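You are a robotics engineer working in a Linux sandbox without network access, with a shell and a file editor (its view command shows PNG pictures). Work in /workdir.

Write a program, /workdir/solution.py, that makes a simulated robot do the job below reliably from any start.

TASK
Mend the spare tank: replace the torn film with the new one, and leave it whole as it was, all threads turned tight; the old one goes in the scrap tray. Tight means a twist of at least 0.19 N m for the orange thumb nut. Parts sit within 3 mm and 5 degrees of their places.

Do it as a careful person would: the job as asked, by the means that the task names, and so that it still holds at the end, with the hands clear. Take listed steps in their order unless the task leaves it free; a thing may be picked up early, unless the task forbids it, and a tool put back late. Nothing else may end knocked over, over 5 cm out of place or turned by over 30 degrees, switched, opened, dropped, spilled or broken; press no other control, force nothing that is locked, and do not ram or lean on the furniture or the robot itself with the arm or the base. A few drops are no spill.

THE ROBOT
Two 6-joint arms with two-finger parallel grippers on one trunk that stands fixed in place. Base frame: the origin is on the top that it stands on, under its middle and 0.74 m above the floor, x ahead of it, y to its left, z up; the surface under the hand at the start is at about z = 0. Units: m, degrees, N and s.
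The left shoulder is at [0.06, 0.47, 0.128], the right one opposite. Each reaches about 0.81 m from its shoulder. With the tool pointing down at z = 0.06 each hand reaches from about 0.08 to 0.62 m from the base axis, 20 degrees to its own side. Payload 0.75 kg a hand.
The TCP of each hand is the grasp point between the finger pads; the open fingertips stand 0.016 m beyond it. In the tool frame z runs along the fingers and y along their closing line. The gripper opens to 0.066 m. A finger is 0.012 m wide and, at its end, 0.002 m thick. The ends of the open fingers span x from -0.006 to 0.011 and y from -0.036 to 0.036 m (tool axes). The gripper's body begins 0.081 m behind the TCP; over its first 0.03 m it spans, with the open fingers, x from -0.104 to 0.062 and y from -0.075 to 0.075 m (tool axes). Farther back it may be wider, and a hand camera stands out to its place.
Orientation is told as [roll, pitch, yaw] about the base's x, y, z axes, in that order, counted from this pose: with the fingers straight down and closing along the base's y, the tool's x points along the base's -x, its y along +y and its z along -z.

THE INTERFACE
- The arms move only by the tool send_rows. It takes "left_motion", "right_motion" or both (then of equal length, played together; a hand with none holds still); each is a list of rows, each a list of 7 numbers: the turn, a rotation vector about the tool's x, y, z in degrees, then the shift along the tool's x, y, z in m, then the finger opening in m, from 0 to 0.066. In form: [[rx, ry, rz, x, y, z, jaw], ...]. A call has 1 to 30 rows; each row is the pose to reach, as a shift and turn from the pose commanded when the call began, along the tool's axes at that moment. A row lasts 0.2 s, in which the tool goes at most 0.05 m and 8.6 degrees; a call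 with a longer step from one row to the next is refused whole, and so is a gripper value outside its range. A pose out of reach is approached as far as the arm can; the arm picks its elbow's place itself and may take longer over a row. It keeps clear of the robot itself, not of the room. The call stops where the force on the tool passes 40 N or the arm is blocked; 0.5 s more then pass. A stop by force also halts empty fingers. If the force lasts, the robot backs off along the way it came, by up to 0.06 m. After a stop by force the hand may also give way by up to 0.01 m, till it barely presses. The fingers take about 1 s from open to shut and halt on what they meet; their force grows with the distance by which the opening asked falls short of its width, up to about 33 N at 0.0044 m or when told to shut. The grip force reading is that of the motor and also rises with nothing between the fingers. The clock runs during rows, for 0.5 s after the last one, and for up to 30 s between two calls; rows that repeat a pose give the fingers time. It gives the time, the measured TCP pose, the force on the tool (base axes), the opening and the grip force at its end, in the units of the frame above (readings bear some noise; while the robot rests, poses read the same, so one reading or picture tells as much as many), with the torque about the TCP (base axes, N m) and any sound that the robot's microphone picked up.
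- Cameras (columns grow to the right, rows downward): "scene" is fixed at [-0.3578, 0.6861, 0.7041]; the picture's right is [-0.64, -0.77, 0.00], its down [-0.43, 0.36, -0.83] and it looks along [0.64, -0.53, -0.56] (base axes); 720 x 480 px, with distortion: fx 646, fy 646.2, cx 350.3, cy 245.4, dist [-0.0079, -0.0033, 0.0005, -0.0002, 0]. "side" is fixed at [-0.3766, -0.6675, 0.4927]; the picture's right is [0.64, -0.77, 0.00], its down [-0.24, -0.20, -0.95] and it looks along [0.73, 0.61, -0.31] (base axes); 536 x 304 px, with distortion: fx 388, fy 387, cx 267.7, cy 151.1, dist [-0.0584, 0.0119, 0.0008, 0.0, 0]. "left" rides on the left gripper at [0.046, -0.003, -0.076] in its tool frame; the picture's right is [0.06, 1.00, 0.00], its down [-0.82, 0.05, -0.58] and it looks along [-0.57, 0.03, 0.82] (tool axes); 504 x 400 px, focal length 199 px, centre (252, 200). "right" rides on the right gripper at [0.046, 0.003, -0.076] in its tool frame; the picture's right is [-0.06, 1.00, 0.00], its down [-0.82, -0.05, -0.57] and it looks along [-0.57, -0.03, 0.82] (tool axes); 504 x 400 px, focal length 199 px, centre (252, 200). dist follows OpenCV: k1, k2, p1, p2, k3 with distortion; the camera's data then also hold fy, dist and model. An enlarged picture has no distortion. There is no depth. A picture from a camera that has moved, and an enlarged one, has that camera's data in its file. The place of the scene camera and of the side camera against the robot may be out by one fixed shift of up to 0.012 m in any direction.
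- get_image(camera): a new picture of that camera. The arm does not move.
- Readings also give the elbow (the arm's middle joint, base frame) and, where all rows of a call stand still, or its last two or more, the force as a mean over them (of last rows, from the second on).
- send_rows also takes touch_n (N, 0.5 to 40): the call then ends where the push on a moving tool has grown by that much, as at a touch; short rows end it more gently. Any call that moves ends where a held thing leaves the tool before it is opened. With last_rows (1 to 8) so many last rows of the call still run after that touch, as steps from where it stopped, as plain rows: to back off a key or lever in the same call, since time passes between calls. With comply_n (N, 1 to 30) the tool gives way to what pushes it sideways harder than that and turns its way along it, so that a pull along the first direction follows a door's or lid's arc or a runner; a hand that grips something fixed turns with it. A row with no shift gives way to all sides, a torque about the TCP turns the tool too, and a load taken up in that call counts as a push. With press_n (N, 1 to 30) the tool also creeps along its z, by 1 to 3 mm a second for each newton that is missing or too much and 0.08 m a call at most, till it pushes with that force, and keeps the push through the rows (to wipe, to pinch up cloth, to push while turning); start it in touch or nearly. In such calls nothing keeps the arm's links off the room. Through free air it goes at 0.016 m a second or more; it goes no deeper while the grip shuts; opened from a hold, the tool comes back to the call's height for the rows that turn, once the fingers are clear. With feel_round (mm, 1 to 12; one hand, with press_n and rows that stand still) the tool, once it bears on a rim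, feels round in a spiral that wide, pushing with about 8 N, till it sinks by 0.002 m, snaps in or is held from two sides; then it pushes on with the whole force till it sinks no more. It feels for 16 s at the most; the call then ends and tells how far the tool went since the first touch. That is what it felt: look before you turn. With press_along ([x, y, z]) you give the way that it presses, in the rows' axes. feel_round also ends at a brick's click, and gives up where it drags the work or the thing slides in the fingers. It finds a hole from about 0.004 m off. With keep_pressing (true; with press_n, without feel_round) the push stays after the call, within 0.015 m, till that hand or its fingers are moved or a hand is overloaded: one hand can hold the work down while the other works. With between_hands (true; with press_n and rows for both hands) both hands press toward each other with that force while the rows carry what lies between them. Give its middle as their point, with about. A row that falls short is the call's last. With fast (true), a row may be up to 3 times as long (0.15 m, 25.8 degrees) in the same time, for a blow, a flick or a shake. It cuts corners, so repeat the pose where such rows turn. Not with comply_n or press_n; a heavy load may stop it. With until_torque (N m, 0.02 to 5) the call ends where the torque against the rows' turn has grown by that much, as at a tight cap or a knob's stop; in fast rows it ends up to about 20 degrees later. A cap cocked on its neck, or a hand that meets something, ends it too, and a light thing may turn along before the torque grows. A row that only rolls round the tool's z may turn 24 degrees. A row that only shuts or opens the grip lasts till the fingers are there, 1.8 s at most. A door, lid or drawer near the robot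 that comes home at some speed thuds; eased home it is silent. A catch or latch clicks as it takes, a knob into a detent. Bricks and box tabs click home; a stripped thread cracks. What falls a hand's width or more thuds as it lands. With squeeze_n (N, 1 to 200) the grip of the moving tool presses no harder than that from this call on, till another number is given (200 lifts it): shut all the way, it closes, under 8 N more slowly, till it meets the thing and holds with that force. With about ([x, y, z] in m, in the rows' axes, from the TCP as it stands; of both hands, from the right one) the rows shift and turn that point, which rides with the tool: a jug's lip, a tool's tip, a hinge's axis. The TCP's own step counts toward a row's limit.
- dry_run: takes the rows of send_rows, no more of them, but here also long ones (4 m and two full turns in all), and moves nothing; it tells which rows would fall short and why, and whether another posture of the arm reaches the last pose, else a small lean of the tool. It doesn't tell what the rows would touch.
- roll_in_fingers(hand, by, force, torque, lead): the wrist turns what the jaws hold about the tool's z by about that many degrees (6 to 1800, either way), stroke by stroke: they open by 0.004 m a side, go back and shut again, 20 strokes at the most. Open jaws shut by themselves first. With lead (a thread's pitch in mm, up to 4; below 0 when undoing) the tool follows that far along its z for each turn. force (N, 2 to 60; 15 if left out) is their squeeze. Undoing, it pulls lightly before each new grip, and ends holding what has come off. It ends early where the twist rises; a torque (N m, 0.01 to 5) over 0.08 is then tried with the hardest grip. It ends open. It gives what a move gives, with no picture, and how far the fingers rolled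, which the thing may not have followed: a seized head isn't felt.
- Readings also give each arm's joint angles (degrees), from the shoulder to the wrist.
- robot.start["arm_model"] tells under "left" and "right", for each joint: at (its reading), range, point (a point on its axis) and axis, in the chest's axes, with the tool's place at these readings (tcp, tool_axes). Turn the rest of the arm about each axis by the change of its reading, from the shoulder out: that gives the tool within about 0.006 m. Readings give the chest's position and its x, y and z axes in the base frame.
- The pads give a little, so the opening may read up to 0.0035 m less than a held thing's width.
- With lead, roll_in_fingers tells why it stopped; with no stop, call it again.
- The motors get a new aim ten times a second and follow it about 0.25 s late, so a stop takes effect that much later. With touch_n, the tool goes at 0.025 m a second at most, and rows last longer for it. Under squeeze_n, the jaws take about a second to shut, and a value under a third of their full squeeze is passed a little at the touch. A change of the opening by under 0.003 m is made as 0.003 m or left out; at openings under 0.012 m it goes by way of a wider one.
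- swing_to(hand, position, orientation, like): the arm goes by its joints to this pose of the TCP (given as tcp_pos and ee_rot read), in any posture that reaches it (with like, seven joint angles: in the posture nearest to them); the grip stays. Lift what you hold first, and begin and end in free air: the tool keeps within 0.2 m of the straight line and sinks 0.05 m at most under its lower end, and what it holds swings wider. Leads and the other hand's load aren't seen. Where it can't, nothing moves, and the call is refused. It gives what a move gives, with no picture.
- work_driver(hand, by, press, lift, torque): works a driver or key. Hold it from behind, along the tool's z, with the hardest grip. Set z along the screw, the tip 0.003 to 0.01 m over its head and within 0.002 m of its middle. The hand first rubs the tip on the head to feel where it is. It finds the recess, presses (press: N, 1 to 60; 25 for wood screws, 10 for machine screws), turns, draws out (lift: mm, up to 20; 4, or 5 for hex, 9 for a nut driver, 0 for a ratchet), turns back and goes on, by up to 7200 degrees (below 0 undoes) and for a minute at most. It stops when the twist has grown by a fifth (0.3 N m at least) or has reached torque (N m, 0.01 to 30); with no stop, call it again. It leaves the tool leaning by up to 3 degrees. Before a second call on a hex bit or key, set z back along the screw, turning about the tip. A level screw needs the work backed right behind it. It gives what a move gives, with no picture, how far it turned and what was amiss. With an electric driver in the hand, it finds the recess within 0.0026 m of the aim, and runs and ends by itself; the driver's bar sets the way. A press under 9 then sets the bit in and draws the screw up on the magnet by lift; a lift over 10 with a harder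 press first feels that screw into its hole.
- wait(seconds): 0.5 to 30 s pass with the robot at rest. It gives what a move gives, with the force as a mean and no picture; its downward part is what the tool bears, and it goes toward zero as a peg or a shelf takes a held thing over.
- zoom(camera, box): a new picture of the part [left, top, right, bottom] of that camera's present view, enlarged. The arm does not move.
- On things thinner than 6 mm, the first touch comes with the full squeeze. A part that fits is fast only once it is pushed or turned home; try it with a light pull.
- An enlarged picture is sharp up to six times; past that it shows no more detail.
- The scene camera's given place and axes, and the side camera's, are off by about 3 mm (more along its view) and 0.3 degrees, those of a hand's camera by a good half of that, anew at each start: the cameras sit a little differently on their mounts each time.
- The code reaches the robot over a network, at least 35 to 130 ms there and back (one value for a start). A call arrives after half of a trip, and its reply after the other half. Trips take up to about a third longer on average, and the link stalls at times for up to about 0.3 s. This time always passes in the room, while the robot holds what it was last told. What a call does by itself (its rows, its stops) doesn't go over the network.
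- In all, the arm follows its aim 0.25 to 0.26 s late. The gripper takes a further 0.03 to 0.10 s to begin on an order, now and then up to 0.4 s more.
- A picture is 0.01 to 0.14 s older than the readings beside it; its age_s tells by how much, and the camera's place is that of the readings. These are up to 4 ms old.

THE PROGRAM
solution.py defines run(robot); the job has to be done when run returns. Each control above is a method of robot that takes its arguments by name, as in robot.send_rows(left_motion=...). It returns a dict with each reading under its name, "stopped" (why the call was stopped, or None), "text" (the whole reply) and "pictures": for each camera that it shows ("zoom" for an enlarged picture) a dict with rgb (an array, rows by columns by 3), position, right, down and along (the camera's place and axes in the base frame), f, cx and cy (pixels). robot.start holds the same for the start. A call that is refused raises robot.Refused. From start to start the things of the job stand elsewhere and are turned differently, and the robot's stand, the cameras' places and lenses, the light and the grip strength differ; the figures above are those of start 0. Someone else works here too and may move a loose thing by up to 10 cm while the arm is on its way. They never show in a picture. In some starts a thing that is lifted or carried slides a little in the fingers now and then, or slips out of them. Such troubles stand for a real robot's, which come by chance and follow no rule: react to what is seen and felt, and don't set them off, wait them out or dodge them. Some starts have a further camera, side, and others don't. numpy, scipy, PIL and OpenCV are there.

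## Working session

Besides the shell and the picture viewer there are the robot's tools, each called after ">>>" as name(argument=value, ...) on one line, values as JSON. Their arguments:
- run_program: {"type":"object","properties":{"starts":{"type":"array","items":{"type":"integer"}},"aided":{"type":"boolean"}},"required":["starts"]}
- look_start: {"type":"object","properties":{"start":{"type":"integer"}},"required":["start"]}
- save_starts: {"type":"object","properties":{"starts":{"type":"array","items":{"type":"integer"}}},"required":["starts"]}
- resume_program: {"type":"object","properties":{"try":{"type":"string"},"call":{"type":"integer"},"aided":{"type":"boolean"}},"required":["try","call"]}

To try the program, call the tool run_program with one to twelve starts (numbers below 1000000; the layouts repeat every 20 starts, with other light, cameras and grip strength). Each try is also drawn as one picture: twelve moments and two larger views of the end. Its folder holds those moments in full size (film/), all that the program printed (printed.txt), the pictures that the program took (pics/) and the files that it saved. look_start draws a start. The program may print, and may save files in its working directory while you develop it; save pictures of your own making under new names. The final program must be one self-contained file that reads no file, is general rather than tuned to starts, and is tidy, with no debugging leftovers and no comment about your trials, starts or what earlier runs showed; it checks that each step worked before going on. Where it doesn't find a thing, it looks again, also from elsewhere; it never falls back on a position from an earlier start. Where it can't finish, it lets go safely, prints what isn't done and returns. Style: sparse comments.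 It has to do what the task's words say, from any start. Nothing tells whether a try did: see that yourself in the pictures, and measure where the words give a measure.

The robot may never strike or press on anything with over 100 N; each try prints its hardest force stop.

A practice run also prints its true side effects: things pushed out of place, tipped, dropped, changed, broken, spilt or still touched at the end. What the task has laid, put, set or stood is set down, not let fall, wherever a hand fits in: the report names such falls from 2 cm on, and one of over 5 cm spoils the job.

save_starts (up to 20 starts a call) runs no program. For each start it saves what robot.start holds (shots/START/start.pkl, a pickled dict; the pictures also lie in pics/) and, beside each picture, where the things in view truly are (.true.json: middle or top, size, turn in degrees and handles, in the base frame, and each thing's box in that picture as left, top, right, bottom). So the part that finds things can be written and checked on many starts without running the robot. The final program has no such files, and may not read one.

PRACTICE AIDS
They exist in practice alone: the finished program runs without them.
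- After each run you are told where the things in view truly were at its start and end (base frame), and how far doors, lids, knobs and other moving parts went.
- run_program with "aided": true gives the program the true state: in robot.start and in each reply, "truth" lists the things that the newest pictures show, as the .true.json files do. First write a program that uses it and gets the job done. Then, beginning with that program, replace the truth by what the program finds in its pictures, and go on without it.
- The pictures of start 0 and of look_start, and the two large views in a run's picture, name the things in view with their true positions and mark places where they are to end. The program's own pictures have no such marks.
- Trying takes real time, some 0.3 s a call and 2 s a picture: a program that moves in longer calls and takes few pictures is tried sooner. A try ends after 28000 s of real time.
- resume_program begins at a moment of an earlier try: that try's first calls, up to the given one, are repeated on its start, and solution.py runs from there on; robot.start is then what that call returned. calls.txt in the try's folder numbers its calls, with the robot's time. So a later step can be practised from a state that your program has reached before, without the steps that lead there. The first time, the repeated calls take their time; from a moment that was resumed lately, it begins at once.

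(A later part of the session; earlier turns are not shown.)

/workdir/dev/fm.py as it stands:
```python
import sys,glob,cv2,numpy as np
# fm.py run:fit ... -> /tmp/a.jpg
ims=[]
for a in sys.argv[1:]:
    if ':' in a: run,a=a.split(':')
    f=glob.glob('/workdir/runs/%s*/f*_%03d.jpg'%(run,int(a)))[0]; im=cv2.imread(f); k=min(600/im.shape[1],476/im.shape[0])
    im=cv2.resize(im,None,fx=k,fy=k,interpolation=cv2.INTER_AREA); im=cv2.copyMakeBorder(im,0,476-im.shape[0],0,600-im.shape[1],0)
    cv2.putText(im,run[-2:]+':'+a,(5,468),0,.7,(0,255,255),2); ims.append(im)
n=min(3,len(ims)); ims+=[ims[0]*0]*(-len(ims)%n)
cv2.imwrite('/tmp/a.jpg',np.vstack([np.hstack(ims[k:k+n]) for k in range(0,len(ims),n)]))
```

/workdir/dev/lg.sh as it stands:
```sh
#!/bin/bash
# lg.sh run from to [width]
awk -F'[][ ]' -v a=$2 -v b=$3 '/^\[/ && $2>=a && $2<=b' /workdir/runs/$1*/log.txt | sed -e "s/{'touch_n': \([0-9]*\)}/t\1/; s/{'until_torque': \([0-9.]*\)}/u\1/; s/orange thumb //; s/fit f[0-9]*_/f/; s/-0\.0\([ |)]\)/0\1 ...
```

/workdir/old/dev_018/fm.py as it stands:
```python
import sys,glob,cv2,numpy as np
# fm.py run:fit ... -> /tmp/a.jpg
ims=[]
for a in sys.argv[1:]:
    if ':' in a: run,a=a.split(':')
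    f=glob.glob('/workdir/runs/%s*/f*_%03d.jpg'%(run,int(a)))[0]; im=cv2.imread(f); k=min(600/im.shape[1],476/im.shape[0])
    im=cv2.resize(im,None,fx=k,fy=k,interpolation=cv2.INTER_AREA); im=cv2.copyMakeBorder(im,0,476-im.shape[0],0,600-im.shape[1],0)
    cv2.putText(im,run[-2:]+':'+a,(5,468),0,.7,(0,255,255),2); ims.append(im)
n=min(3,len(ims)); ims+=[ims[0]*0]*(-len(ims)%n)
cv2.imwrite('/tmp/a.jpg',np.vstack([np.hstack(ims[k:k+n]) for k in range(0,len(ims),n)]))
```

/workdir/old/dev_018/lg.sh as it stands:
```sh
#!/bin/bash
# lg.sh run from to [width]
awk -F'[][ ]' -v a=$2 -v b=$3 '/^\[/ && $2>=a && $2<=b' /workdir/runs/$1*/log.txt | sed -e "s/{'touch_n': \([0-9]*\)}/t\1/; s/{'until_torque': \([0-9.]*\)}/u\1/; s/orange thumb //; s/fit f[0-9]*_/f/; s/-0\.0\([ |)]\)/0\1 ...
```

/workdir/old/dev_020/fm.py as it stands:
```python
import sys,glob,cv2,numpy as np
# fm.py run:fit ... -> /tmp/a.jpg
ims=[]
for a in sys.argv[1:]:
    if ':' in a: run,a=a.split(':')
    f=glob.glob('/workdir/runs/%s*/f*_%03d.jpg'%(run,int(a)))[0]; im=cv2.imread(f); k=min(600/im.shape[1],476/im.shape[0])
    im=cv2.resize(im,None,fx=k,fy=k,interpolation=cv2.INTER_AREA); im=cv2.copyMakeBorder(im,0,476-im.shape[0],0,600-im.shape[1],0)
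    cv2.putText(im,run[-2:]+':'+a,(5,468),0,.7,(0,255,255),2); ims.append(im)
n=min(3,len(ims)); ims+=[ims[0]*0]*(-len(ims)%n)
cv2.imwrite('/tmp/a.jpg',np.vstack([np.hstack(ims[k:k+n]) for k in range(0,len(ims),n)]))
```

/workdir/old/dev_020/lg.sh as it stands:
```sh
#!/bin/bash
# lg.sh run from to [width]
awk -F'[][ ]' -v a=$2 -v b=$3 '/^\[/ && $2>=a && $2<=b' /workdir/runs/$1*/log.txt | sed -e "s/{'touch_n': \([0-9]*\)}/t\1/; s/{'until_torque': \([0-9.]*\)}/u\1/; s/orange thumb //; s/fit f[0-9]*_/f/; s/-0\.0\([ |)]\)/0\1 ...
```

>>> run_program(starts=[93,94,95,96,97,98,99,100,101,102,103,105], aided=true)

```text
start 93: the program ran to its end; ended at 1018 s after 567 calls; force stops 0; side effects: none; picture: runs/022_start93/film.png
truly, at the start (base frame, m): new film middle [0.418, -0.237, 0.018], turned 143.0 degrees; red gasket middle [0.29, 0.11, 0.021], turned -90.0 degrees; black tank rim middle [0.29, 0.11, 0.025], turned -90.0 degrees; orange thumb nut middle [0.241, 0.186, 0.042], turned -90.0 degrees; orange thumb nut middle [0.241, 0.035, 0.042], turned -90.0 degrees; orange thumb nut middle [0.338, 0.186, 0.042], turned -90.0 degrees; orange thumb nut middle [0.338, 0.035, 0.042], turned -90.0 degrees; torn film middle [0.29, 0.11, 0.018], turned -90.0 degrees; scrap top [0.415, 0.48, 0.004], turned -90.0 degrees; wooden rest middle [0.4, -0.23, 0.004], turned -90.0 degrees; steel bottom plate middle [0.29, 0.11, 0.024], turned -90.0 degrees; leaflet middle [0.55, 0.111, 0.133], turned -92.0 degrees; scrap tray middle [0.415, 0.48, 0.015], turned -90.0 degrees
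truly, at the end (base frame, m): new film middle [0.289, 0.111, 0.018], turned 90.0 degrees; red gasket middle [0.289, 0.112, 0.021], turned -90.0 degrees; black tank rim middle [0.289, 0.11, 0.025], turned -90.0 degrees; orange thumb nut middle [0.241, 0.292, 0.008], turned -98.0 degrees; orange thumb nut middle [0.148, 0.037, 0.008], turned -25.0 degrees; orange thumb nut middle [0.362, 0.283, 0.008], turned -105.0 degrees; orange thumb nut middle [0.204, -0.06, 0.008], turned -145.0 degrees; torn film middle [0.415, 0.478, 0.014], turned -91.0 degrees; scrap top [0.415, 0.48, 0.004], turned -90.0 degrees; wooden rest middle [0.4, -0.23, 0.004], turned -90.0 degrees; scrap tray middle [0.415, 0.48, 0.015], turned -90.0 degrees; steel bottom plate middle [0.29, 0.111, 0.024], turned -90.0 degrees; leaflet middle [0.55, 0.111, 0.133], turned -92.0 degrees
Trying again: the rim slipped out of the fingers.
Trying again: the rim slipped out of the fingers.
Trying again: the gasket slipped out of the fingers.
Trying again: the torn film slipped out of the fingers.
Trying again: the new film slipped out of the fingers.
Trying again: the gasket slipped out of the fingers.
Trying again: the rim slipped out of the fingers.
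The tank is mended and the torn film lies in the scrap tray.

start 94: the program ran to its end; ended at 981 s after 512 calls; force stops 0; side effects: none; picture: runs/022_start94/film.png
truly, at the start (base frame, m): new film middle [0.152, -0.276, 0.01], turned -38.0 degrees; red gasket middle [0.19, 0.06, 0.021], turned -90.0 degrees; black tank rim middle [0.19, 0.06, 0.025], turned -90.0 degrees; orange thumb nut middle [0.141, 0.136, 0.042], turned -90.0 degrees; orange thumb nut middle [0.142, -0.015, 0.042], turned -90.0 degrees; orange thumb nut middle [0.238, 0.136, 0.042], turned -90.0 degrees; orange thumb nut middle [0.239, -0.015, 0.042], turned -90.0 degrees; torn film middle [0.19, 0.06, 0.018], turned -90.0 degrees; scrap top [0.315, 0.43, 0.004], turned -90.0 degrees; leaflet middle [0.451, 0.064, 0.133], turned -88.0 degrees; scrap tray middle [0.315, 0.43, 0.015], turned -90.0 degrees; steel bottom plate middle [0.19, 0.06, 0.024], turned -90.0 degrees; wooden rest middle [0.3, -0.28, 0.004], turned -90.0 degrees
truly, at the end (base frame, m): new film middle [0.19, 0.06, 0.018], turned -90.0 degrees; red gasket middle [0.19, 0.06, 0.021], turned -90.0 degrees; black tank rim middle [0.19, 0.06, 0.025], turned -90.0 degrees; orange thumb nut middle [0.143, 0.237, 0.008], turned -120.0 degrees; orange thumb nut middle [0.144, -0.116, 0.008], turned -72.0 degrees; orange thumb nut middle [0.238, 0.238, 0.008], turned -82.0 degrees; orange thumb nut middle [0.237, -0.119, 0.008], turned -79.0 degrees; torn film middle [0.318, 0.431, 0.014], turned -88.0 degrees; scrap top [0.315, 0.43, 0.004], turned -90.0 degrees; wooden rest middle [0.3, -0.28, 0.004], turned -90.0 degrees; scrap tray middle [0.315, 0.43, 0.015], turned -90.0 degrees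; steel bottom plate middle [0.19, 0.06, 0.024], turned -90.0 degrees; leaflet middle [0.451, 0.064, 0.133], turned -88.0 degrees
Trying again: the rim slipped out of the fingers.
Trying again: the gasket slipped out of the fingers.
Trying again: the torn film slipped out of the fingers.
Trying again: the new film slipped out of the fingers.
Trying again: the gasket slipped out of the fingers.
Trying again: the rim slipped out of the fingers.
The tank is mended and the torn film lies in the scrap tray.

start 95: the program ran to its end; ended at 900 s after 461 calls; force stops 0; side effects: none; picture: runs/022_start95/film.png
truly, at the start (base frame, m): new film middle [0.229, -0.33, 0.016], turned -29.0 degrees; red gasket middle [0.19, 0.06, 0.021], turned -90.0 degrees; black tank rim middle [0.19, 0.06, 0.025], turned -90.0 degrees; orange thumb nut middle [0.141, 0.136, 0.042], turned -90.0 degrees; orange thumb nut middle [0.142, -0.015, 0.042], turned -90.0 degrees; orange thumb nut middle [0.238, 0.136, 0.042], turned -90.0 degrees; orange thumb nut middle [0.239, -0.015, 0.042], turned -90.0 degrees; torn film middle [0.19, 0.06, 0.018], turned -90.0 degrees; scrap top [0.315, 0.43, 0.004], turned -90.0 degrees; leaflet middle [0.397, 0.045, 0.133], turned -97.0 degrees; wooden rest middle [0.315, -0.286, 0.004], turned -108.0 degrees; steel bottom plate middle [0.19, 0.06, 0.024], turned -90.0 degrees; scrap tray middle [0.315, 0.43, 0.015], turned -90.0 degrees
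truly, at the end (base frame, m): new film middle [0.19, 0.061, 0.018], turned -90.0 degrees; red gasket middle [0.189, 0.061, 0.021], turned -90.0 degrees; black tank rim middle [0.189, 0.062, 0.025], turned -90.0 degrees; orange thumb nut middle [0.142, 0.237, 0.008], turned -109.0 degrees; orange thumb nut middle [0.143, -0.117, 0.008], turned -80.0 degrees; orange thumb nut middle [0.238, 0.237, 0.008], turned -91.0 degrees; orange thumb nut middle [0.223, -0.117, 0.008], turned 45.0 degrees; torn film middle [0.314, 0.43, 0.014], turned -90.0 degrees; scrap top [0.315, 0.43, 0.004], turned -90.0 degrees; wooden rest middle [0.315, -0.287, 0.004], turned -108.0 degrees; scrap tray middle [0.315, 0.43, 0.015], turned -90.0 degrees; steel bottom plate middle [0.189, 0.061, 0.024], turned -90.0 degrees; leaflet middle [0.397, 0.045, 0.133], turned -97.0 degrees
Trying again: the rim slipped out of the fingers.
Trying again: the gasket slipped out of the fingers.
Trying again: the torn film slipped out of the fingers.
Trying again: the new film slipped out of the fingers.
Trying again: the gasket slipped out of the fingers.
Trying again: the rim is not where it was.
Trying again: the rim slipped out of the fingers.
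The tank is mended and the torn film lies in the scrap tray.

start 96: the program ran to its end; ended at 865 s after 433 calls; force stops 0; side effects: none; picture: runs/022_start96/film.png
truly, at the start (base frame, m): new film middle [0.207, -0.18, 0.014], turned -118.0 degrees; red gasket middle [0.19, 0.06, 0.021], turned -90.0 degrees; black tank rim middle [0.19, 0.06, 0.025], turned -90.0 degrees; orange thumb nut middle [0.141, 0.136, 0.042], turned -90.0 degrees; orange thumb nut middle [0.142, -0.015, 0.042], turned -90.0 degrees; orange thumb nut middle [0.238, 0.136, 0.042], turned -90.0 degrees; orange thumb nut middle [0.239, -0.015, 0.042], turned -90.0 degrees; torn film middle [0.19, 0.06, 0.018], turned -90.0 degrees; scrap top [0.315, 0.43, 0.004], turned -90.0 degrees; leaflet middle [0.453, 0.06, 0.133], turned -90.0 degrees; steel bottom plate middle [0.19, 0.06, 0.024], turned -90.0 degrees; scrap tray middle [0.315, 0.43, 0.015], turned -90.0 degrees; wooden rest middle [0.3, -0.28, 0.004], turned -90.0 degrees
truly, at the end (base frame, m): new film middle [0.19, 0.061, 0.018], turned -90.0 degrees; red gasket middle [0.19, 0.061, 0.021], turned -90.0 degrees; black tank rim middle [0.19, 0.06, 0.025], turned -90.0 degrees; orange thumb nut middle [0.139, 0.234, 0.008], turned -118.0 degrees; orange thumb nut middle [0.091, -0.11, 0.008], turned -96.0 degrees; orange thumb nut middle [0.234, 0.234, 0.008], turned -136.0 degrees; orange thumb nut middle [0.015, -0.157, 0.008], turned -69.0 degrees; torn film middle [0.313, 0.425, 0.014], turned -91.0 degrees; scrap top [0.315, 0.43, 0.004], turned -90.0 degrees; wooden rest middle [0.3, -0.28, 0.004], turned -90.0 degrees; scrap tray middle [0.315, 0.43, 0.015], turned -90.0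 degrees; steel bottom plate middle [0.19, 0.061, 0.024], turned -90.0 degrees; leaflet middle [0.453, 0.06, 0.133], turned -90.0 degrees
Trying again: the gasket slipped out of the fingers.
Trying again: the torn film slipped out of the fingers.
Trying again: the new film slipped out of the fingers.
Trying again: the rim slipped out of the fingers.
The tank is mended and the torn film lies in the scrap tray.

start 97: the program ran to its end; ended at 957 s after 490 calls; force stops 0; side effects: none; picture: runs/022_start97/film.png
truly, at the start (base frame, m): new film middle [0.187, -0.276, 0.01], turned -42.0 degrees; red gasket middle [0.29, 0.06, 0.021], turned -90.0 degrees; black tank rim middle [0.29, 0.06, 0.025], turned -90.0 degrees; orange thumb nut middle [0.241, 0.136, 0.042], turned -90.0 degrees; orange thumb nut middle [0.242, -0.015, 0.042], turned -90.0 degrees; orange thumb nut middle [0.338, 0.136, 0.042], turned -90.0 degrees; orange thumb nut middle [0.339, -0.015, 0.042], turned -90.0 degrees; torn film middle [0.29, 0.06, 0.018], turned -90.0 degrees; scrap top [0.415, 0.43, 0.004], turned -90.0 degrees; steel bottom plate middle [0.29, 0.06, 0.024], turned -90.0 degrees; wooden rest middle [0.4, -0.28, 0.004], turned -90.0 degrees; leaflet middle [0.529, 0.056, 0.133], turned -86.0 degrees; scrap tray middle [0.415, 0.43, 0.015], turned -90.0 degrees
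truly, at the end (base frame, m): new film middle [0.291, 0.06, 0.018], turned -90.0 degrees; red gasket middle [0.291, 0.061, 0.021], turned -90.0 degrees; black tank rim middle [0.29, 0.061, 0.025], turned -90.0 degrees; orange thumb nut middle [0.239, 0.25, 0.008], turned -129.0 degrees; orange thumb nut middle [0.242, -0.111, 0.008], turned -55.0 degrees; orange thumb nut middle [0.334, 0.243, 0.008], turned -89.0 degrees; orange thumb nut middle [0.336, -0.111, 0.008], turned -62.0 degrees; torn film middle [0.415, 0.433, 0.014], turned -90.0 degrees; scrap top [0.415, 0.43, 0.004], turned -90.0 degrees; wooden rest middle [0.4, -0.28, 0.004], turned -90.0 degrees; scrap tray middle [0.415, 0.43, 0.015], turned -90.0 degrees; steel bottom plate middle [0.29, 0.06, 0.024], turned -90.0 degrees
Trying again: the rim slipped out of the fingers.
Trying again: the left arm was stopped: dropped.
Trying again: the torn film slipped out of the fingers.
Trying again: the new film slipped out of the fingers.
Trying again: the gasket slipped out of the fingers.
Trying again: the rim slipped out of the fingers.
The tank is mended and the torn film lies in the scrap tray.

start 98: the program ran to its end; ended at 994 s after 535 calls; force stops 0; side effects: none; picture: runs/022_start98/film.png
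truly, at the start (base frame, m): new film middle [0.119, -0.207, 0.01], turned -148.0 degrees; red gasket middle [0.19, 0.06, 0.021], turned -90.0 degrees; black tank rim middle [0.19, 0.06, 0.025], turned -90.0 degrees; orange thumb nut middle [0.141, 0.136, 0.042], turned -90.0 degrees; orange thumb nut middle [0.142, -0.015, 0.042], turned -90.0 degrees; orange thumb nut middle [0.238, 0.136, 0.042], turned -90.0 degrees; orange thumb nut middle [0.239, -0.015, 0.042], turned -90.0 degrees; torn film middle [0.19, 0.06, 0.018], turned -90.0 degrees; scrap top [0.315, 0.43, 0.004], turned -90.0 degrees; leaflet middle [0.424, 0.028, 0.133], turned -88.0 degrees; steel bottom plate middle [0.19, 0.06, 0.024], turned -90.0 degrees; wooden rest middle [0.3, -0.28, 0.004], turned -90.0 degrees; scrap tray middle [0.315, 0.43, 0.015], turned -90.0 degrees
truly, at the end (base frame, m): new film middle [0.19, 0.061, 0.018], turned 90.0 degrees; red gasket middle [0.189, 0.062, 0.021], turned -90.0 degrees; black tank rim middle [0.19, 0.061, 0.025], turned -90.0 degrees; orange thumb nut middle [0.145, 0.24, 0.008], turned -122.0 degrees; orange thumb nut middle [0.272, -0.117, 0.008], turned 17.0 degrees; orange thumb nut middle [0.239, 0.238, 0.008], turned -98.0 degrees; orange thumb nut middle [0.231, -0.294, 0.008], turned -141.0 degrees; torn film middle [0.315, 0.43, 0.014], turned -90.0 degrees; scrap top [0.315, 0.43, 0.004], turned -90.0 degrees; wooden rest middle [0.3, -0.28, 0.004], turned -90.0 degrees; scrap tray middle [0.315, 0.43, 0.015], turned -90.0 degrees; steel bottom plate middle [0.19, 0.061, 0.024], turned -90.0 degrees; leaflet middle [0.424, 0.028, 0.133], turned -88.0 degrees
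Trying again: the rim slipped out of the fingers.
Trying again: the gasket slipped out of the fingers.
Trying again: the torn film slipped out of the fingers.
Trying again: the new film slipped out of the fingers.
Trying again: the new film slipped out of the fingers.
Trying again: the gasket slipped out of the fingers.
Trying again: the rim slipped out of the fingers.
The tank is mended and the torn film lies in the scrap tray.

start 99: the program ran to its end; ended at 1226 s after 701 calls; force stops 0; side effects: none; picture: runs/022_start99/film.png
truly, at the start (base frame, m): new film middle [0.252, -0.32, 0.01], turned -46.0 degrees; red gasket middle [0.34, 0.01, 0.021], turned -90.0 degrees; black tank rim middle [0.34, 0.01, 0.025], turned -90.0 degrees; orange thumb nut middle [0.291, 0.086, 0.042], turned -90.0 degrees; orange thumb nut middle [0.291, -0.065, 0.042], turned -90.0 degrees; orange thumb nut middle [0.388, 0.086, 0.042], turned -90.0 degrees; orange thumb nut middle [0.388, -0.065, 0.042], turned -90.0 degrees; torn film middle [0.34, 0.01, 0.018], turned -90.0 degrees; scrap top [0.465, 0.38, 0.004], turned -90.0 degrees; steel bottom plate middle [0.34, 0.01, 0.024], turned -90.0 degrees; leaflet middle [0.602, 0.01, 0.133], turned -92.0 degrees; wooden rest middle [0.45, -0.33, 0.004], turned -90.0 degrees; scrap tray middle [0.465, 0.38, 0.015], turned -90.0 degrees
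truly, at the end (base frame, m): new film middle [0.341, 0.01, 0.018], turned -90.0 degrees; red gasket middle [0.341, 0.009, 0.021], turned -90.0 degrees; black tank rim middle [0.341, 0.009, 0.025], turned -90.0 degrees; orange thumb nut middle [0.193, 0.024, 0.008], turned -91.0 degrees; orange thumb nut middle [0.196, -0.063, 0.008], turned -90.0 degrees; orange thumb nut middle [0.41, 0.185, 0.008], turned -41.0 degrees; orange thumb nut middle [0.39, -0.164, 0.008], turned -69.0 degrees; torn film middle [0.466, 0.376, 0.014], turned -91.0 degrees; scrap top [0.465, 0.38, 0.004], turned -90.0 degrees; wooden rest middle [0.45, -0.33, 0.004], turned -90.0 degrees; scrap tray middle [0.465, 0.38, 0.015], turned -90.0 degrees; steel bottom plate middle [0.341, 0.009, 0.024], turned -90.0 degrees
Trying again: the rim slipped out of the fingers.
Trying again: the rim is not where it was.
Trying again: the gasket sticks on the studs.
Trying again: the gasket slipped out of the fingers.
Trying again: the torn film slipped out of the fingers.
Trying again: the new film slipped out of the fingers.
Trying again: the gasket slipped out of the fingers.
Trying again: the gasket sticks on the studs.
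Trying again: the rim slipped out of the fingers.
The tank is mended and the torn film lies in the scrap tray.

start 100: the program ran to its end; ended at 961 s after 493 calls; force stops 0; side effects: none; picture: runs/022_start100/film.png
truly, at the start (base frame, m): new film middle [0.47, -0.322, 0.01], turned 95.0 degrees; red gasket middle [0.24, 0.06, 0.021], turned -90.0 degrees; black tank rim middle [0.24, 0.06, 0.025], turned -90.0 degrees; orange thumb nut middle [0.191, 0.136, 0.042], turned -90.0 degrees; orange thumb nut middle [0.191, -0.015, 0.042], turned -90.0 degrees; orange thumb nut middle [0.288, 0.136, 0.042], turned -90.0 degrees; orange thumb nut middle [0.288, -0.015, 0.042], turned -90.0 degrees; torn film middle [0.24, 0.06, 0.018], turned -90.0 degrees; scrap top [0.365, 0.43, 0.004], turned -90.0 degrees; leaflet middle [0.449, 0.053, 0.133], turned -87.0 degrees; steel bottom plate middle [0.24, 0.06, 0.024], turned -90.0 degrees; wooden rest middle [0.35, -0.28, 0.004], turned -90.0 degrees; scrap tray middle [0.365, 0.43, 0.015], turned -90.0 degrees
truly, at the end (base frame, m): new film middle [0.24, 0.06, 0.018], turned 90.0 degrees; red gasket middle [0.24, 0.059, 0.021], turned -90.0 degrees; black tank rim middle [0.027, 0.177, 0.01], turned -93.0 degrees; orange thumb nut middle [0.153, 0.232, 0.008], turned -108.0 degrees; orange thumb nut middle [0.192, -0.113, 0.008], turned -77.0 degrees; orange thumb nut middle [0.273, 0.248, 0.008], turned -74.0 degrees; orange thumb nut middle [0.288, -0.112, 0.008], turned -93.0 degrees; torn film middle [0.37, 0.432, 0.014], turned -88.0 degrees; scrap top [0.365, 0.43, 0.004], turned -90.0 degrees; wooden rest middle [0.35, -0.28, 0.004], turned -90.0 degrees; scrap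 tray middle [0.365, 0.43, 0.015], turned -90.0 degrees; steel bottom plate middle [0.24, 0.06, 0.024], turned -90.0 degrees; leaflet middle [0.449, 0.053, 0.133], turned -87.0 degrees
Trying again: the gasket slipped out of the fingers.
Trying again: the torn film slipped out of the fingers.
Trying again: the new film slipped out of the fingers.
Trying again: the gasket slipped out of the fingers.
Trying again: the gasket slipped out of the fingers.
Trying again: the rim slipped out of the fingers.
Trying again: the rim is not where it was.
Stopped: the rim was not found. Not done: putting the rim back, clearing the hands.

start 101: the program ran to its end; ended at 1025 s after 558 calls; force stops 0; side effects: none; picture: runs/022_start101/film.png
truly, at the start (base frame, m): new film middle [0.369, -0.35, 0.016], turned -167.0 degrees; red gasket middle [0.24, 0.01, 0.021], turned -90.0 degrees; black tank rim middle [0.24, 0.01, 0.025], turned -90.0 degrees; orange thumb nut middle [0.191, 0.086, 0.042], turned -90.0 degrees; orange thumb nut middle [0.191, -0.065, 0.042], turned -90.0 degrees; orange thumb nut middle [0.288, 0.086, 0.042], turned -90.0 degrees; orange thumb nut middle [0.288, -0.065, 0.042], turned -90.0 degrees; torn film middle [0.24, 0.01, 0.018], turned -90.0 degrees; scrap top [0.365, 0.38, 0.004], turned -90.0 degrees; leaflet middle [0.496, -0.011, 0.133], turned -94.0 degrees; steel bottom plate middle [0.24, 0.01, 0.024], turned -90.0 degrees; wooden rest middle [0.35, -0.33, 0.004], turned -90.0 degrees; scrap tray middle [0.365, 0.38, 0.015], turned -90.0 degrees
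truly, at the end (base frame, m): new film middle [0.239, 0.011, 0.018], turned -90.0 degrees; red gasket middle [0.24, 0.011, 0.021], turned -90.0 degrees; black tank rim middle [0.239, 0.011, 0.025], turned -90.0 degrees; orange thumb nut middle [0.094, 0.098, 0.008], turned -134.0 degrees; orange thumb nut middle [0.206, -0.165, 0.008], turned -112.0 degrees; orange thumb nut middle [0.285, 0.187, 0.008], turned -67.0 degrees; orange thumb nut middle [0.288, -0.165, 0.008], turned -120.0 degrees; torn film middle [0.365, 0.38, 0.014], turned -91.0 degrees; scrap top [0.365, 0.38, 0.004], turned -90.0 degrees; wooden rest middle [0.35, -0.33, 0.004], turned -90.0 degrees; scrap tray middle [0.365, 0.38, 0.015], turned -90.0 degrees; steel bottom plate middle [0.239, 0.011, 0.024], turned -90.0 degrees
Trying again: the gasket slipped out of the fingers.
Trying again: the torn film slipped out of the fingers.
Trying again: the new film slipped out of the fingers.
Trying again: the gasket slipped out of the fingers.
Trying again: the rim slipped out of the fingers.
The tank is mended and the torn film lies in the scrap tray.

start 102: the program ran to its end; ended at 923 s after 479 calls; force stops 0; side effects: none; picture: runs/022_start102/film.png
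truly, at the start (base frame, m): new film middle [0.195, -0.148, 0.014], turned 61.0 degrees; red gasket middle [0.19, 0.11, 0.021], turned -90.0 degrees; black tank rim middle [0.19, 0.11, 0.025], turned -90.0 degrees; orange thumb nut middle [0.141, 0.186, 0.042], turned -90.0 degrees; orange thumb nut middle [0.141, 0.035, 0.042], turned -90.0 degrees; orange thumb nut middle [0.238, 0.186, 0.042], turned -90.0 degrees; orange thumb nut middle [0.238, 0.035, 0.042], turned -90.0 degrees; torn film middle [0.19, 0.11, 0.018], turned -90.0 degrees; scrap top [0.315, 0.48, 0.004], turned -90.0 degrees; scrap tray middle [0.315, 0.48, 0.015], turned -90.0 degrees; wooden rest middle [0.3, -0.23, 0.004], turned -90.0 degrees; leaflet middle [0.424, 0.082, 0.133], turned -87.0 degrees
truly, at the end (base frame, m): new film middle [0.19, 0.109, 0.018], turned 90.0 degrees; red gasket middle [0.19, 0.109, 0.021], turned -90.0 degrees; black tank rim middle [0.189, 0.11, 0.025], turned -90.0 degrees; orange thumb nut middle [-0.136, 0.177, 0.008], turned -131.0 degrees; orange thumb nut middle [0.145, 0.286, 0.008], turned -143.0 degrees; orange thumb nut middle [-0.073, 0.313, 0.008], turned -116.0 degrees; orange thumb nut middle [0.249, 0.289, 0.008], turned -79.0 degrees; torn film middle [0.315, 0.478, 0.014], turned -90.0 degrees; scrap top [0.315, 0.48, 0.004], turned -90.0 degrees; wooden rest middle [0.3, -0.23, 0.004], turned -90.0 degrees; scrap tray middle [0.315, 0.48, 0.015], turned -90.0 degrees; steel bottom plate middle [0.189, 0.11, 0.024], turned -90.0 degrees; leaflet middle [0.424, 0.082, 0.133], turned -87.0 degrees
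Trying again: the rim slipped out of the fingers.
Trying again: the gasket slipped out of the fingers.
Trying again: the torn film slipped out of the fingers.
Trying again: the torn film is not where it was.
Trying again: the new film slipped out of the fingers.
Trying again: the gasket slipped out of the fingers.
Trying again: the rim slipped out of the fingers.
The tank is mended and the torn film lies in the scrap tray.

start 103: the program ran to its end; ended at 1120 s after 604 calls; force stops 0; side effects: none; picture: runs/022_start103/film.png
truly, at the start (base frame, m): new film middle [0.084, -0.252, 0.015], turned 10.0 degrees; red gasket middle [0.14, 0.01, 0.021], turned -90.0 degrees; black tank rim middle [0.14, 0.01, 0.025], turned -90.0 degrees; orange thumb nut middle [0.091, 0.086, 0.042], turned -90.0 degrees; orange thumb nut middle [0.092, -0.065, 0.042], turned -90.0 degrees; orange thumb nut middle [0.188, 0.086, 0.042], turned -90.0 degrees; orange thumb nut middle [0.189, -0.065, 0.042], turned -90.0 degrees; torn film middle [0.14, 0.01, 0.018], turned -90.0 degrees; scrap top [0.265, 0.38, 0.004], turned -90.0 degrees; leaflet middle [0.387, 0.001, 0.133], turned -93.0 degrees; scrap tray middle [0.265, 0.38, 0.015], turned -90.0 degrees; steel bottom plate middle [0.14, 0.01, 0.024], turned -90.0 degrees; wooden rest middle [0.186, -0.3, 0.004], turned -86.0 degrees
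truly, at the end (base frame, m): new film middle [0.14, 0.01, 0.018], turned -90.0 degrees; red gasket middle [0.14, 0.01, 0.021], turned -90.0 degrees; black tank rim middle [0.14, 0.01, 0.025], turned -90.0 degrees; orange thumb nut middle [-0.063, 0.132, 0.008], turned -172.0 degrees; orange thumb nut middle [-0.019, -0.139, 0.008], turned 6.0 degrees; orange thumb nut middle [0.19, 0.183, 0.008], turned -72.0 degrees; orange thumb nut middle [0.271, -0.282, 0.008], turned -166.0 degrees; torn film middle [0.264, 0.377, 0.014], turned -91.0 degrees; scrap top [0.265, 0.38, 0.004], turned -90.0 degrees; wooden rest middle [0.186, -0.3, 0.004], turned -86.0 degrees; scrap tray middle [0.265, 0.38, 0.015], turned -90.0 degrees; steel bottom plate middle [0.14, 0.01, 0.024], turned -90.0 degrees; leaflet middle [0.387, 0.001, 0.133], turned -93.0 degrees
Trying again: the rim slipped out of the fingers.
Trying again: the gasket slipped out of the fingers.
Trying again: the torn film slipped out of the fingers.
Trying again: the new film is not where it was.
Trying again: the new film slipped out of the fingers.
Trying again: the new film slipped out of the fingers.
Trying again: the left arm was stopped: dropped.
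Trying again: the left arm was stopped: dropped.
The tank is mended and the torn film lies in the scrap tray.

start 105: the program ran to its end; ended at 1005 s after 529 calls; force stops 0; side effects: none; picture: runs/022_start105/film.png
truly, at the start (base frame, m): new film middle [0.051, -0.244, 0.01], turned 167.0 degrees; red gasket middle [0.14, -0.04, 0.021], turned -90.0 degrees; black tank rim middle [0.14, -0.04, 0.025], turned -90.0 degrees; orange thumb nut middle [0.091, 0.036, 0.042], turned -90.0 degrees; orange thumb nut middle [0.091, -0.115, 0.042], turned -90.0 degrees; orange thumb nut middle [0.188, 0.036, 0.042], turned -90.0 degrees; orange thumb nut middle [0.188, -0.115, 0.042], turned -90.0 degrees; torn film middle [0.14, -0.04, 0.018], turned -90.0 degrees; scrap top [0.265, 0.33, 0.004], turned -90.0 degrees; leaflet middle [0.401, -0.053, 0.133], turned -93.0 degrees; steel bottom plate middle [0.14, -0.04, 0.024], turned -90.0 degrees; scrap tray middle [0.265, 0.33, 0.015], turned -90.0 degrees; wooden rest middle [0.25, -0.38, 0.004], turned -90.0 degrees
truly, at the end (base frame, m): new film middle [0.139, -0.039, 0.018], turned 90.0 degrees; red gasket middle [0.139, -0.04, 0.021], turned -90.0 degrees; black tank rim middle [0.139, -0.039, 0.025], turned -90.0 degrees; orange thumb nut middle [-0.067, 0.118, 0.008], turned 13.0 degrees; orange thumb nut middle [0.225, -0.226, 0.008], turned -29.0 degrees; orange thumb nut middle [0.191, 0.182, 0.008], turned -128.0 degrees; orange thumb nut middle [-0.079, -0.121, 0.008], turned -83.0 degrees; torn film middle [0.268, 0.331, 0.014], turned -89.0 degrees; scrap top [0.265, 0.33, 0.004], turned -90.0 degrees; scrap tray middle [0.265, 0.33, 0.015], turned -90.0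 degrees; wooden rest middle [0.25, -0.38, 0.004], turned -90.0 degrees; steel bottom plate middle [0.139, -0.039, 0.024], turned -90.0 degrees; leaflet middle [0.401, -0.053, 0.133], turned -93.0 degrees
Trying again: the rim slipped out of the fingers.
Trying again: the gasket slipped out of the fingers.
Trying again: the torn film slipped out of the fingers.
Trying again: the new film slipped out of the fingers.
Trying again: the gasket slipped out of the fingers.
Trying again: the rim slipped out of the fingers.
The tank is mended and the torn film lies in the scrap tray.
```

```bash
cd /workdir; python3 dev/ks.py 022_start100 | tail -22 | cut -c1-240; echo; python3 dev/ks.py 022_start99 | tail -48 | cut -c1-220
```

```text
    280 confirm f199 new 630/641 (474.9 -321.0 2.2|0.1 -0.3 4.6) of 2
280 CARRY new film right 0.07 (482.2 -413.8 24.1|0.1 -0.3 4.6) | true new film (469 -324 10 y95 t0)
312 STEP putting the gasket back | true new film (241 61 18 y90 t0)
312 CARRY gasket left -0.05 (-108.8 233.2 41.2|-0.1 0.1 -89.2) | true new film (241 61 18 y90 t0)
338 DROP gasket (69.6 172.8 68.1|0.1 0.2 1.0) travel<slip_on<carry | true red gasket (66 172 78 y-89 t0)
340 TROUBLE the gasket slipped out of the fingers | true red gasket (64 170 20 y-90 t9)
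    344 confirm f236 gask 530/546 (67.0 171.1 11.3|0.3 9.7 -0.3) of 2
344 CARRY gasket left 0.36 (5.5 171.3 43.1|-9.7 0.3 -90.4) | true red gasket (64 170 20 y-90 t9)
353 TROUBLE the gasket slipped out of the fingers | true red gasket (61 171 20 y-90 t9)
    358 confirm f251 gask 529/540 (63.3 172.6 12.9|0.2 10.1 0.0) of 2
358 CARRY gasket left 0.38 (2.0 172.5 45.2|-10.1 0.2 -90.0) | true red gasket (61 171 20 y-90 t9)
430 STEP putting the rim back | true red gasket (240 59 21 y-90 t0)
430 CARRY rim left -0.06 (4.5 259.3 21.0|-0.0 0.0 -89.7) | true red gasket (240 59 21 y-90 t0)
448 DROP rim (-41.1 232.9 57.9|-0.6 0.1 -0.2) rise<travel<slip_on | true black tank rim (-48 237 10 y-90 t0)
450 TROUBLE the rim slipped out of the fingers | true black tank rim (-48 237 10 y-90 t0)
    454 confirm f297 rim 591/914 (-38.8 235.6 -0.2|-0.2 -0.5 0.7) of 10
454 CARRY rim left -0.04 (9.1 262.2 21.2|0.5 -0.2 -89.3) | true black tank rim (-48 237 10 y-90 t0)
458 TROUBLE the rim is not where it was | true black tank rim (27 177 10 y-93 t0)
    461 confirm f330 rim 432/957 (34.6 191.4 3.4|0.5 -5.0 -2.3) of 10
    463 confirm f338 rim 362/912 (37.2 192.0 0.1|1.0 -0.5 -2.4) of 10
    469 confirm f368 rim 381/909 (39.7 182.8 25.0|-6.3 -16.1 -0.8) of 10
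492 GAVE UP Traceback (most recent call last): | true black tank rim (27 177 10 y-93 t0)

187 TROUBLE the rim slipped out of the fingers | true black tank rim (340 11 25 y-90 t0)
    191 confirm f109 rim 676/1186 (340.0 6.3 14.8|-0.4 1.1 -1.5) of 10
191 CARRY rim left 0.01 (292.6 33.8 36.6|-1.1 -0.4 -91.5) | true black tank rim (340 11 25 y-90 t0)
193 TROUBLE the rim is not where it was | true black tank rim (340 11 25 y-90 t0)
    196 confirm f130 rim 535/1185 (336.8 11.7 21.0|-0.1 3.6 -0.0) of 10
    203 confirm f158 rim 610/1158 (339.6 8.7 14.4|1.9 1.7 0.8) of 10
203 CARRY rim left 0.14 (291.4 33.3 37.7|-1.7 1.9 -89.2) | true black tank rim (340 11 25 y-90 t0)
241 STEP taking the gasket off | true black tank rim (139 161 10 y-91 t0)
241 CARRY gasket left -0.04 (273.3 9.4 33.0|-0.0 0.0 -89.9) | true black tank rim (139 161 10 y-91 t0)
273 TROUBLE the gasket sticks on the studs | true red gasket (339 12 37 y-90 t0)
    280 confirm f228 gask 458/543 (341.0 9.2 9.3|0.3 -0.8 0.4) of 10
280 CARRY gasket left 0.59 (274.7 8.7 29.4|0.8 0.2 -89.6) | true red gasket (340 11 21 y-90 t0)
297 DROP gasket (138.6 202.9 91.2|-0.4 -0.3 -0.6) travel<set_down<carry | true red gasket (143 204 100 y-91 t1)
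299 TROUBLE the gasket slipped out of the fingers | true red gasket (141 204 29 y-91 t0)
    302 confirm f246 gask 532/544  of 2
302 CARRY gasket left -0.04 (202.6 197.4 42.6|0.1 -0.2 -91.5) | true red gasket (141 204 29 y-91 t0)
334 STEP scrapping the torn film | true red gasket (138 157 29 y-92 t0)
334 CARRY torn film left -0.01 (339.7 102.2 30.0|0.0 -0.0 -0.2) | true red gasket (138 157 29 y-92 t0)
349 DROP torn film (349.9 52.8 73.4|-0.2 0.6 -0.2) travel<set_down<carry | true torn film (349 56 85 y-90 t1)
351 TROUBLE the torn film slipped out of the fingers | true torn film (349 51 38 y-85 t25)
    355 confirm f278 torn 632/660 (353.3 48.9 28.5|4.1 -24.0 1.7) of 10
355 CARRY torn film left 0.16 (338.7 139.5 55.2|4.4 -24.1 1.7) | true torn film (349 51 38 y-85 t25)
377 STEP laying the new film | true torn film (466 376 14 y-91 t0)
377 CARRY new film right -0.04 (315.6 -384.7 19.8|0.1 -0.6 44.6) | true torn film (466 376 14 y-91 t0)
390 DROP new film (368.1 9.3 61.9|0.1 0.2 0.3) settle<slip_on<carry | true new film (369 11 70 y-90 t0)
392 TROUBLE the new film slipped out of the fingers | true new film (345 10 40 y-90 t24)
    397 confirm f319 new 516/542 (349.4 7.5 28.9|-0.3 -24.7 0.2) of 10
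397 CARRY new film left -0.04 (340.2 100.6 48.4|-0.3 -24.7 0.2) | true new film (345 10 40 y-90 t24)
439 STEP putting the gasket back | true new film (339 11 18 y-89 t0)
439 CARRY gasket left -0.03 (69.7 159.0 40.9|0.1 -0.0 -91.6) | true new film (339 11 18 y-89 t0)
461 DROP gasket (340.8 9.5 53.8|0.1 -0.1 0.2) settle<slip_on<carry | true red gasket (340 11 62 y-90 t1)
463 TROUBLE the gasket slipped out of the fingers | true red gasket (339 11 21 y-90 t0)
    468 confirm f364 gask 493/543  of 2
468 CARRY gasket left 0.43 (273.8 9.8 30.0|0.5 0.3 -89.8) | true red gasket (339 11 21 y-90 t0)
501 TROUBLE the gasket sticks on the studs | true red gasket (339 12 54 y-90 t1)
    509 confirm f391 gask 500/542 (339.5 9.5 10.8|0.2 -0.2 0.1) of 2
509 CARRY gasket left 0.04 (273.4 9.3 31.6|0.2 0.2 -89.9) | true red gasket (339 11 21 y-90 t0)
606 STEP putting the rim back | true red gasket (341 10 24 y-91 t4)
606 CARRY rim left -0.04 (88.9 185.0 21.1|0.1 0.1 -90.8) | true red gasket (341 10 24 y-91 t4)
628 DROP rim (339.4 -15.8 58.0|0.1 0.3 -0.4) settle<slip_on<carry | true black tank rim (339 -12 68 y-91 t1)
630 TROUBLE the rim slipped out of the fingers | true black tank rim (342 -11 49 y-91 t15)
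    635 confirm f462 rim 477/1042 (342.7 -14.5 37.1|-14.6 3.0 -1.0) of 10
    642 confirm f490 rim 422/1001 (338.6 -13.3 39.6|-14.0 -2.3 1.0) of 10
    645 confirm f503 rim 418/1050 (340.9 -15.1 35.9|-14.5 -4.0 1.1) of 10
    649 confirm f526 rim 570/904 (341.4 -13.7 38.0|-14.9 1.9 -1.2) of 10
    653 confirm f547 rim 518/1054 (342.4 -14.6 37.3|-14.8 3.2 -1.2) of 10
653 CARRY rim left 0.08 (295.4 16.9 53.6|-3.3 -14.8 -90.4) | true black tank rim (342 -11 49 y-91 t15)
699 STEP clearing the hands | true black tank rim (341 9 25 y-90 t0)
```

```bash
cd /workdir; dev/lg.sh 022_start99 241 280 200 | grep -v "best_fits" | awk '!(/genexpr/ && prev ~ /genexpr/) {print} {prev=$0}' | cut -c1-200 | head -90; python3 dev/fm.py 022_start100:297 330 338 022_start99:109 130 490
```

```text
[241 564s] f194 <genexpr><register rim 488/628 (139.2 159.9 0|0.0 -0.1 -0.6) arm [-1.21 0.15 -0.64 0.11 -0.53 -0.04]
[241 564s] STEP taking the gasket off
[241 564s] CARRY gasket left -0.0410612789902239 (273.3 9.4 33.0|0 0 -89.9)
[242 566s] send l 5 [96.2 192.9 90.1] [-1.1 -2.0 -86.8] F [0.1 0.7 -1.4] Tz 0.03 op 29.7 0.1 _dropping<rise
[243 569s] send l 11 [274.2 17.8 89.9] [-2.4 0.8 -86.9] F [-1.3 3.3 -1.5] Tz 0.05 op 29.7 0.1 _dropping<travel
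[244 569s] f196 <genexpr><register stop 83/88 plat 47/87 (340.1 9.5 0|0.0 0 0.3) torn 24/114 gask 276/282 arm [1.53 -1.09 0.92 -0.35 0.33 -0.63]
[245 572s] send l 5 [275.3 15.8 58.6] [-2.7 0.4 -87.1] F [-0.7 -1.8 1.7] Tz 0.03 op 29.7 0.2 _dropping<settle
[246 573s] send l 3 [275.1 16.4 57. ] [-2.9 0.4 -87.8] F [1.0 -4.1 -0.7] Tz 0.01 op 29.7 0 _dropping<settle
[247 573s] f198 <genexpr><register stop 65/75 plat 39/61 torn 35/78 gask 171/172 arm [0.49 0.37 0.45 -0.05 0.02 0.14]
[248 576s] send l 9 t5 [275.4 16.9 31.1] [-2.9 0.2 -87.3] F [0.0 -0.4 0.0] Tz -0.04 op 29.7 0.1 _dropping<lower
[249 578s] send l 2 [275.7 17.3 30.7] [-2.9 0.4 -87.2] F [-0.3 0.5 2.3] Tz -0.03 op 12.0 32.7 grip<take
[250 580s] send l 18 t8 [276.2 16.8 35.3] [-3.0 0.6 -87.2] F [0.6 -0.5 -0.3] Tz -0.02 op 12.0 33.0 STOP row 5 _dropping<slide
[250 580s] TRUTH red gasket (339 11 25 y-90 t1)
[251 580s] f200 <genexpr><register stop 53/62 plat 33/58 torn 62/82 gask 135/145 (340.4 9.6 15.5|0.5 0.3 0.2) arm [0.18 0.52 -0.02 -0.05 0.02 0.13]
[252 582s] send l 16 t8 [275.6 16.8 36.8] [-3.1 0.8 -87.2] F [-0.3 -1.0 -0.5] Tz 0 op 12.0 32.7 STOP row 7 _dropping<slide
[252 582s] TRUTH red gasket (339 11 26 y-90 t1)
[253 582s] f201 <genexpr><register stop 50/59 plat 30/54 torn 50/80 gask 122/140 (339.6 9.0 16.9|0.7 0.3 0.1) arm [0.07 0.01 0.08 -0.02 -0.03 0. ]
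[254 584s] send l 16 t8 [276. 15.5 36. ] [-3.1 0.3 -87.1] F [1.1 -2.4 0.4] Tz 0.04 op 12.0 33.3 STOP row 6 _dropping<slide
[254 584s] TRUTH red gasket (339 10 26 y-90 t1)
[255 584s] f202 <genexpr><register stop 49/58 plat 30/57 torn 62/82 gask 138/149 (339.9 7.6 16.0|0.2 0.4 0.2) arm [-0.11 0.13 -0.18 -0. 0.03 0.02]
[256 586s] send l 16 t8 [276.3 15.6 36.5] [-2.9 0.3 -87.2] F [0.4 -3.0 0.0] Tz -0.02 op 12.0 33.2 STOP row 6 _dropping<slide
[257 586s] f203 <genexpr><register stop 48/58 plat 34/56 torn 77/82 gask 141/150 (340.4 7.4 16.9|0.2 0.2 0) arm [0.01 0.06 0. -0. 0.01 0. ]
[258 588s] send l 16 t8 [275.3 17.2 40. ] [-2.8 0.6 -86.9] F [0.0 0.9 0.8] Tz 0.01 op 12.0 33.1 STOP row 7 _dropping<slide
[258 588s] TRUTH red gasket (339 11 29 y-90 t1)
[259 588s] f204 <genexpr><register stop 51/60 plat 31/52 torn 68/88 (339.3 9.3 8.0|0 0 0) gask 135/145 (339.3 9.1 20.2|0.7 0.4 0.1) arm [-0.12 -0.07 0.15 -0.01 -0.02 -0.02]
[260 590s] send l 15 t8 [276. 15.3 40.3] [-2.7 0.1 -86.8] F [1.7 -3.1 0.1] Tz -0.03 op 12.0 32.8 STOP row 6 _dropping<slide
[260 590s] TRUTH red gasket (339 10 30 y-90 t1)
[261 590s] f205 <genexpr><register stop 51/60 plat 25/50 torn 80/85 gask 143/150 (340.1 7.3 20.4|0.3 0.5 0.2) arm [0.1 -0.07 0.09 -0.01 -0.01 0.03]
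[262 592s] send l 15 t8 [275.9 15.7 42.4] [-2.5 0 -86.9] F [1.1 -2.4 0.2] Tz 0.03 op 12.0 32.9 STOP row 8 _dropping<slide
[262 592s] TRUTH red gasket (339 10 32 y-90 t1)
[263 592s] f206 <genexpr><register stop 50/60 plat 30/46 torn 82/87 gask 145/150 (340.0 7.7 22.5|0.4 0.5 0.1) arm [-0.09 0.11 -0.16 0.03 0.02 0.01]
[264 595s] send l 14 t8 [275.9 15.6 41.6] [-2.2 -0.3 -86.7] F [0.6 -2.3 -0.3] Tz 0.01 op 12.0 32.9 STOP row 7 _dropping<slide
[264 595s] TRUTH red gasket (339 10 32 y-90 t0)
[265 595s] f207 <genexpr><register stop 49/60 plat 32/47 torn 80/86 gask 146/151 (340.1 7.3 22.1|0.0 0.3 0.1) arm [0.12 -0.05 -0.05 0.01 -0. -0. ]
[266 596s] send l 14 t8 [276.1 15.4 42.6] [-2.1 -0.2 -86.7] F [1.6 -2.3 0.4] Tz -0.01 op 12.0 33.3 STOP row 5 _dropping<slide
[266 596s] TRUTH red gasket (339 10 33 y-90 t0)
[267 596s] f208 <genexpr><register stop 49/53 plat 34/46 torn 85/88 gask 142/147 (340.3 7.2 23.3|0.1 0.2 0.1) arm [-0.01 -0.09 -0.05 0. 0.01 0.02]
[268 599s] send l 14 t8 [275.2 17.4 46.2] [-2.0 0 -86.7] F [0.2 -1.5 0.4] Tz 0.01 op 12.0 32.9 STOP row 8 _dropping<slide
[268 599s] TRUTH red gasket (338 11 37 y-90 t0)
[269 599s] f209 <genexpr><register stop 50/54 plat 30/42 torn 131/138 gask 141/146 (339.4 9.2 26.9|0.3 0.2 0) arm [-0.02 0.02 -0.09 0.02 -0.01 -0.04]
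[270 601s] send l 13 t8 [275.9 15.7 46.8] [-1.8 -0.5 -86.7] F [0.1 -1.7 0.7] Tz 0.07 op 12.0 32.8 STOP row 7 _dropping<slide
[270 601s] TRUTH red gasket (339 10 37 y-90 t0)
[271 601s] f210 <genexpr><register stop 49/51 plat 27/41 torn 122/124 gask 146/151 (340.2 7.3 27.8|-0.2 0 0) arm [0.08 -0.04 0.11 0.02 -0.01 0. ]
[272 603s] send l 12 t8 [275.4 17.4 46.7] [-1.9 0 -86.7] F [-0.8 0.7 -0.4] Tz -0.01 op 12.0 33.3 STOP row 6 _dropping<slide
[272 603s] TRUTH red gasket (339 12 37 y-90 t0)
[273 603s] f211 <genexpr><register stop 53/54 plat 31/43 torn 133/141 gask 141/146 (339.6 9.2 27.5|0.3 0.1 0) arm [-0.12 -0.07 -0.12 0.01 0.02 -0. ]
[273 603s] TROUBLE the gasket sticks on the studs
[274 606s] send l 10 t5 [275.4 17.7 30.4] [-1.8 -0.1 -86.6] F [-0.7 -0.4 -2.3] Tz -0.01 op 12.0 33.3 STOP row 5 _dropping<lower
[274 606s] TRUTH red gasket (338 12 21 y-90 t0)
[275 607s] send l 6 t5 [276.8 16.5 30.6] [-1.4 -0.4 -86.5] F [1.2 -1.5 1.0] Tz 0 op 12.0 33.5 STOP row 4 _dropping<lower
[275 607s] TRUTH red gasket (340 11 22 y-90 t1)
[275 607s] TRUTH torn film (339 11 18 y-90 t0)
[276 608s] send l 2 [275.5 16.8 30.3] [-1.7 -0.3 -86.4] F [0.6 -1.7 0.0] Tz -0.03 op 27.8 0.2 grip<let_go
[276 608s] TRUTH red gasket (340 11 21 y-90 t0)
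[277 610s] send l 7 [274.2 16.3 94.5] [-1.9 -0.3 -86.3] F [-0.5 0.7 -2.8] Tz 0.01 op 27.8 0 _dropping<rise
[278 615s] send l 19 [258.6 15.2 218. ] [0.2 2.8 2.3] F [-3.4 3.4 -2.5] Tz 0 op 66.0 0 _dropping<travel
[279 615s] f212 <genexpr><register stop 170/172 plat 35/138 torn 238/322 gask 34/492 arm [-1.32 -1.68 0.57 0.01 -0.25 -1.51]
[280 615s] CARRY gasket left 0.5943503929012828 (274.7 8.7 29.4|0.8 0.2 -89.6)
```

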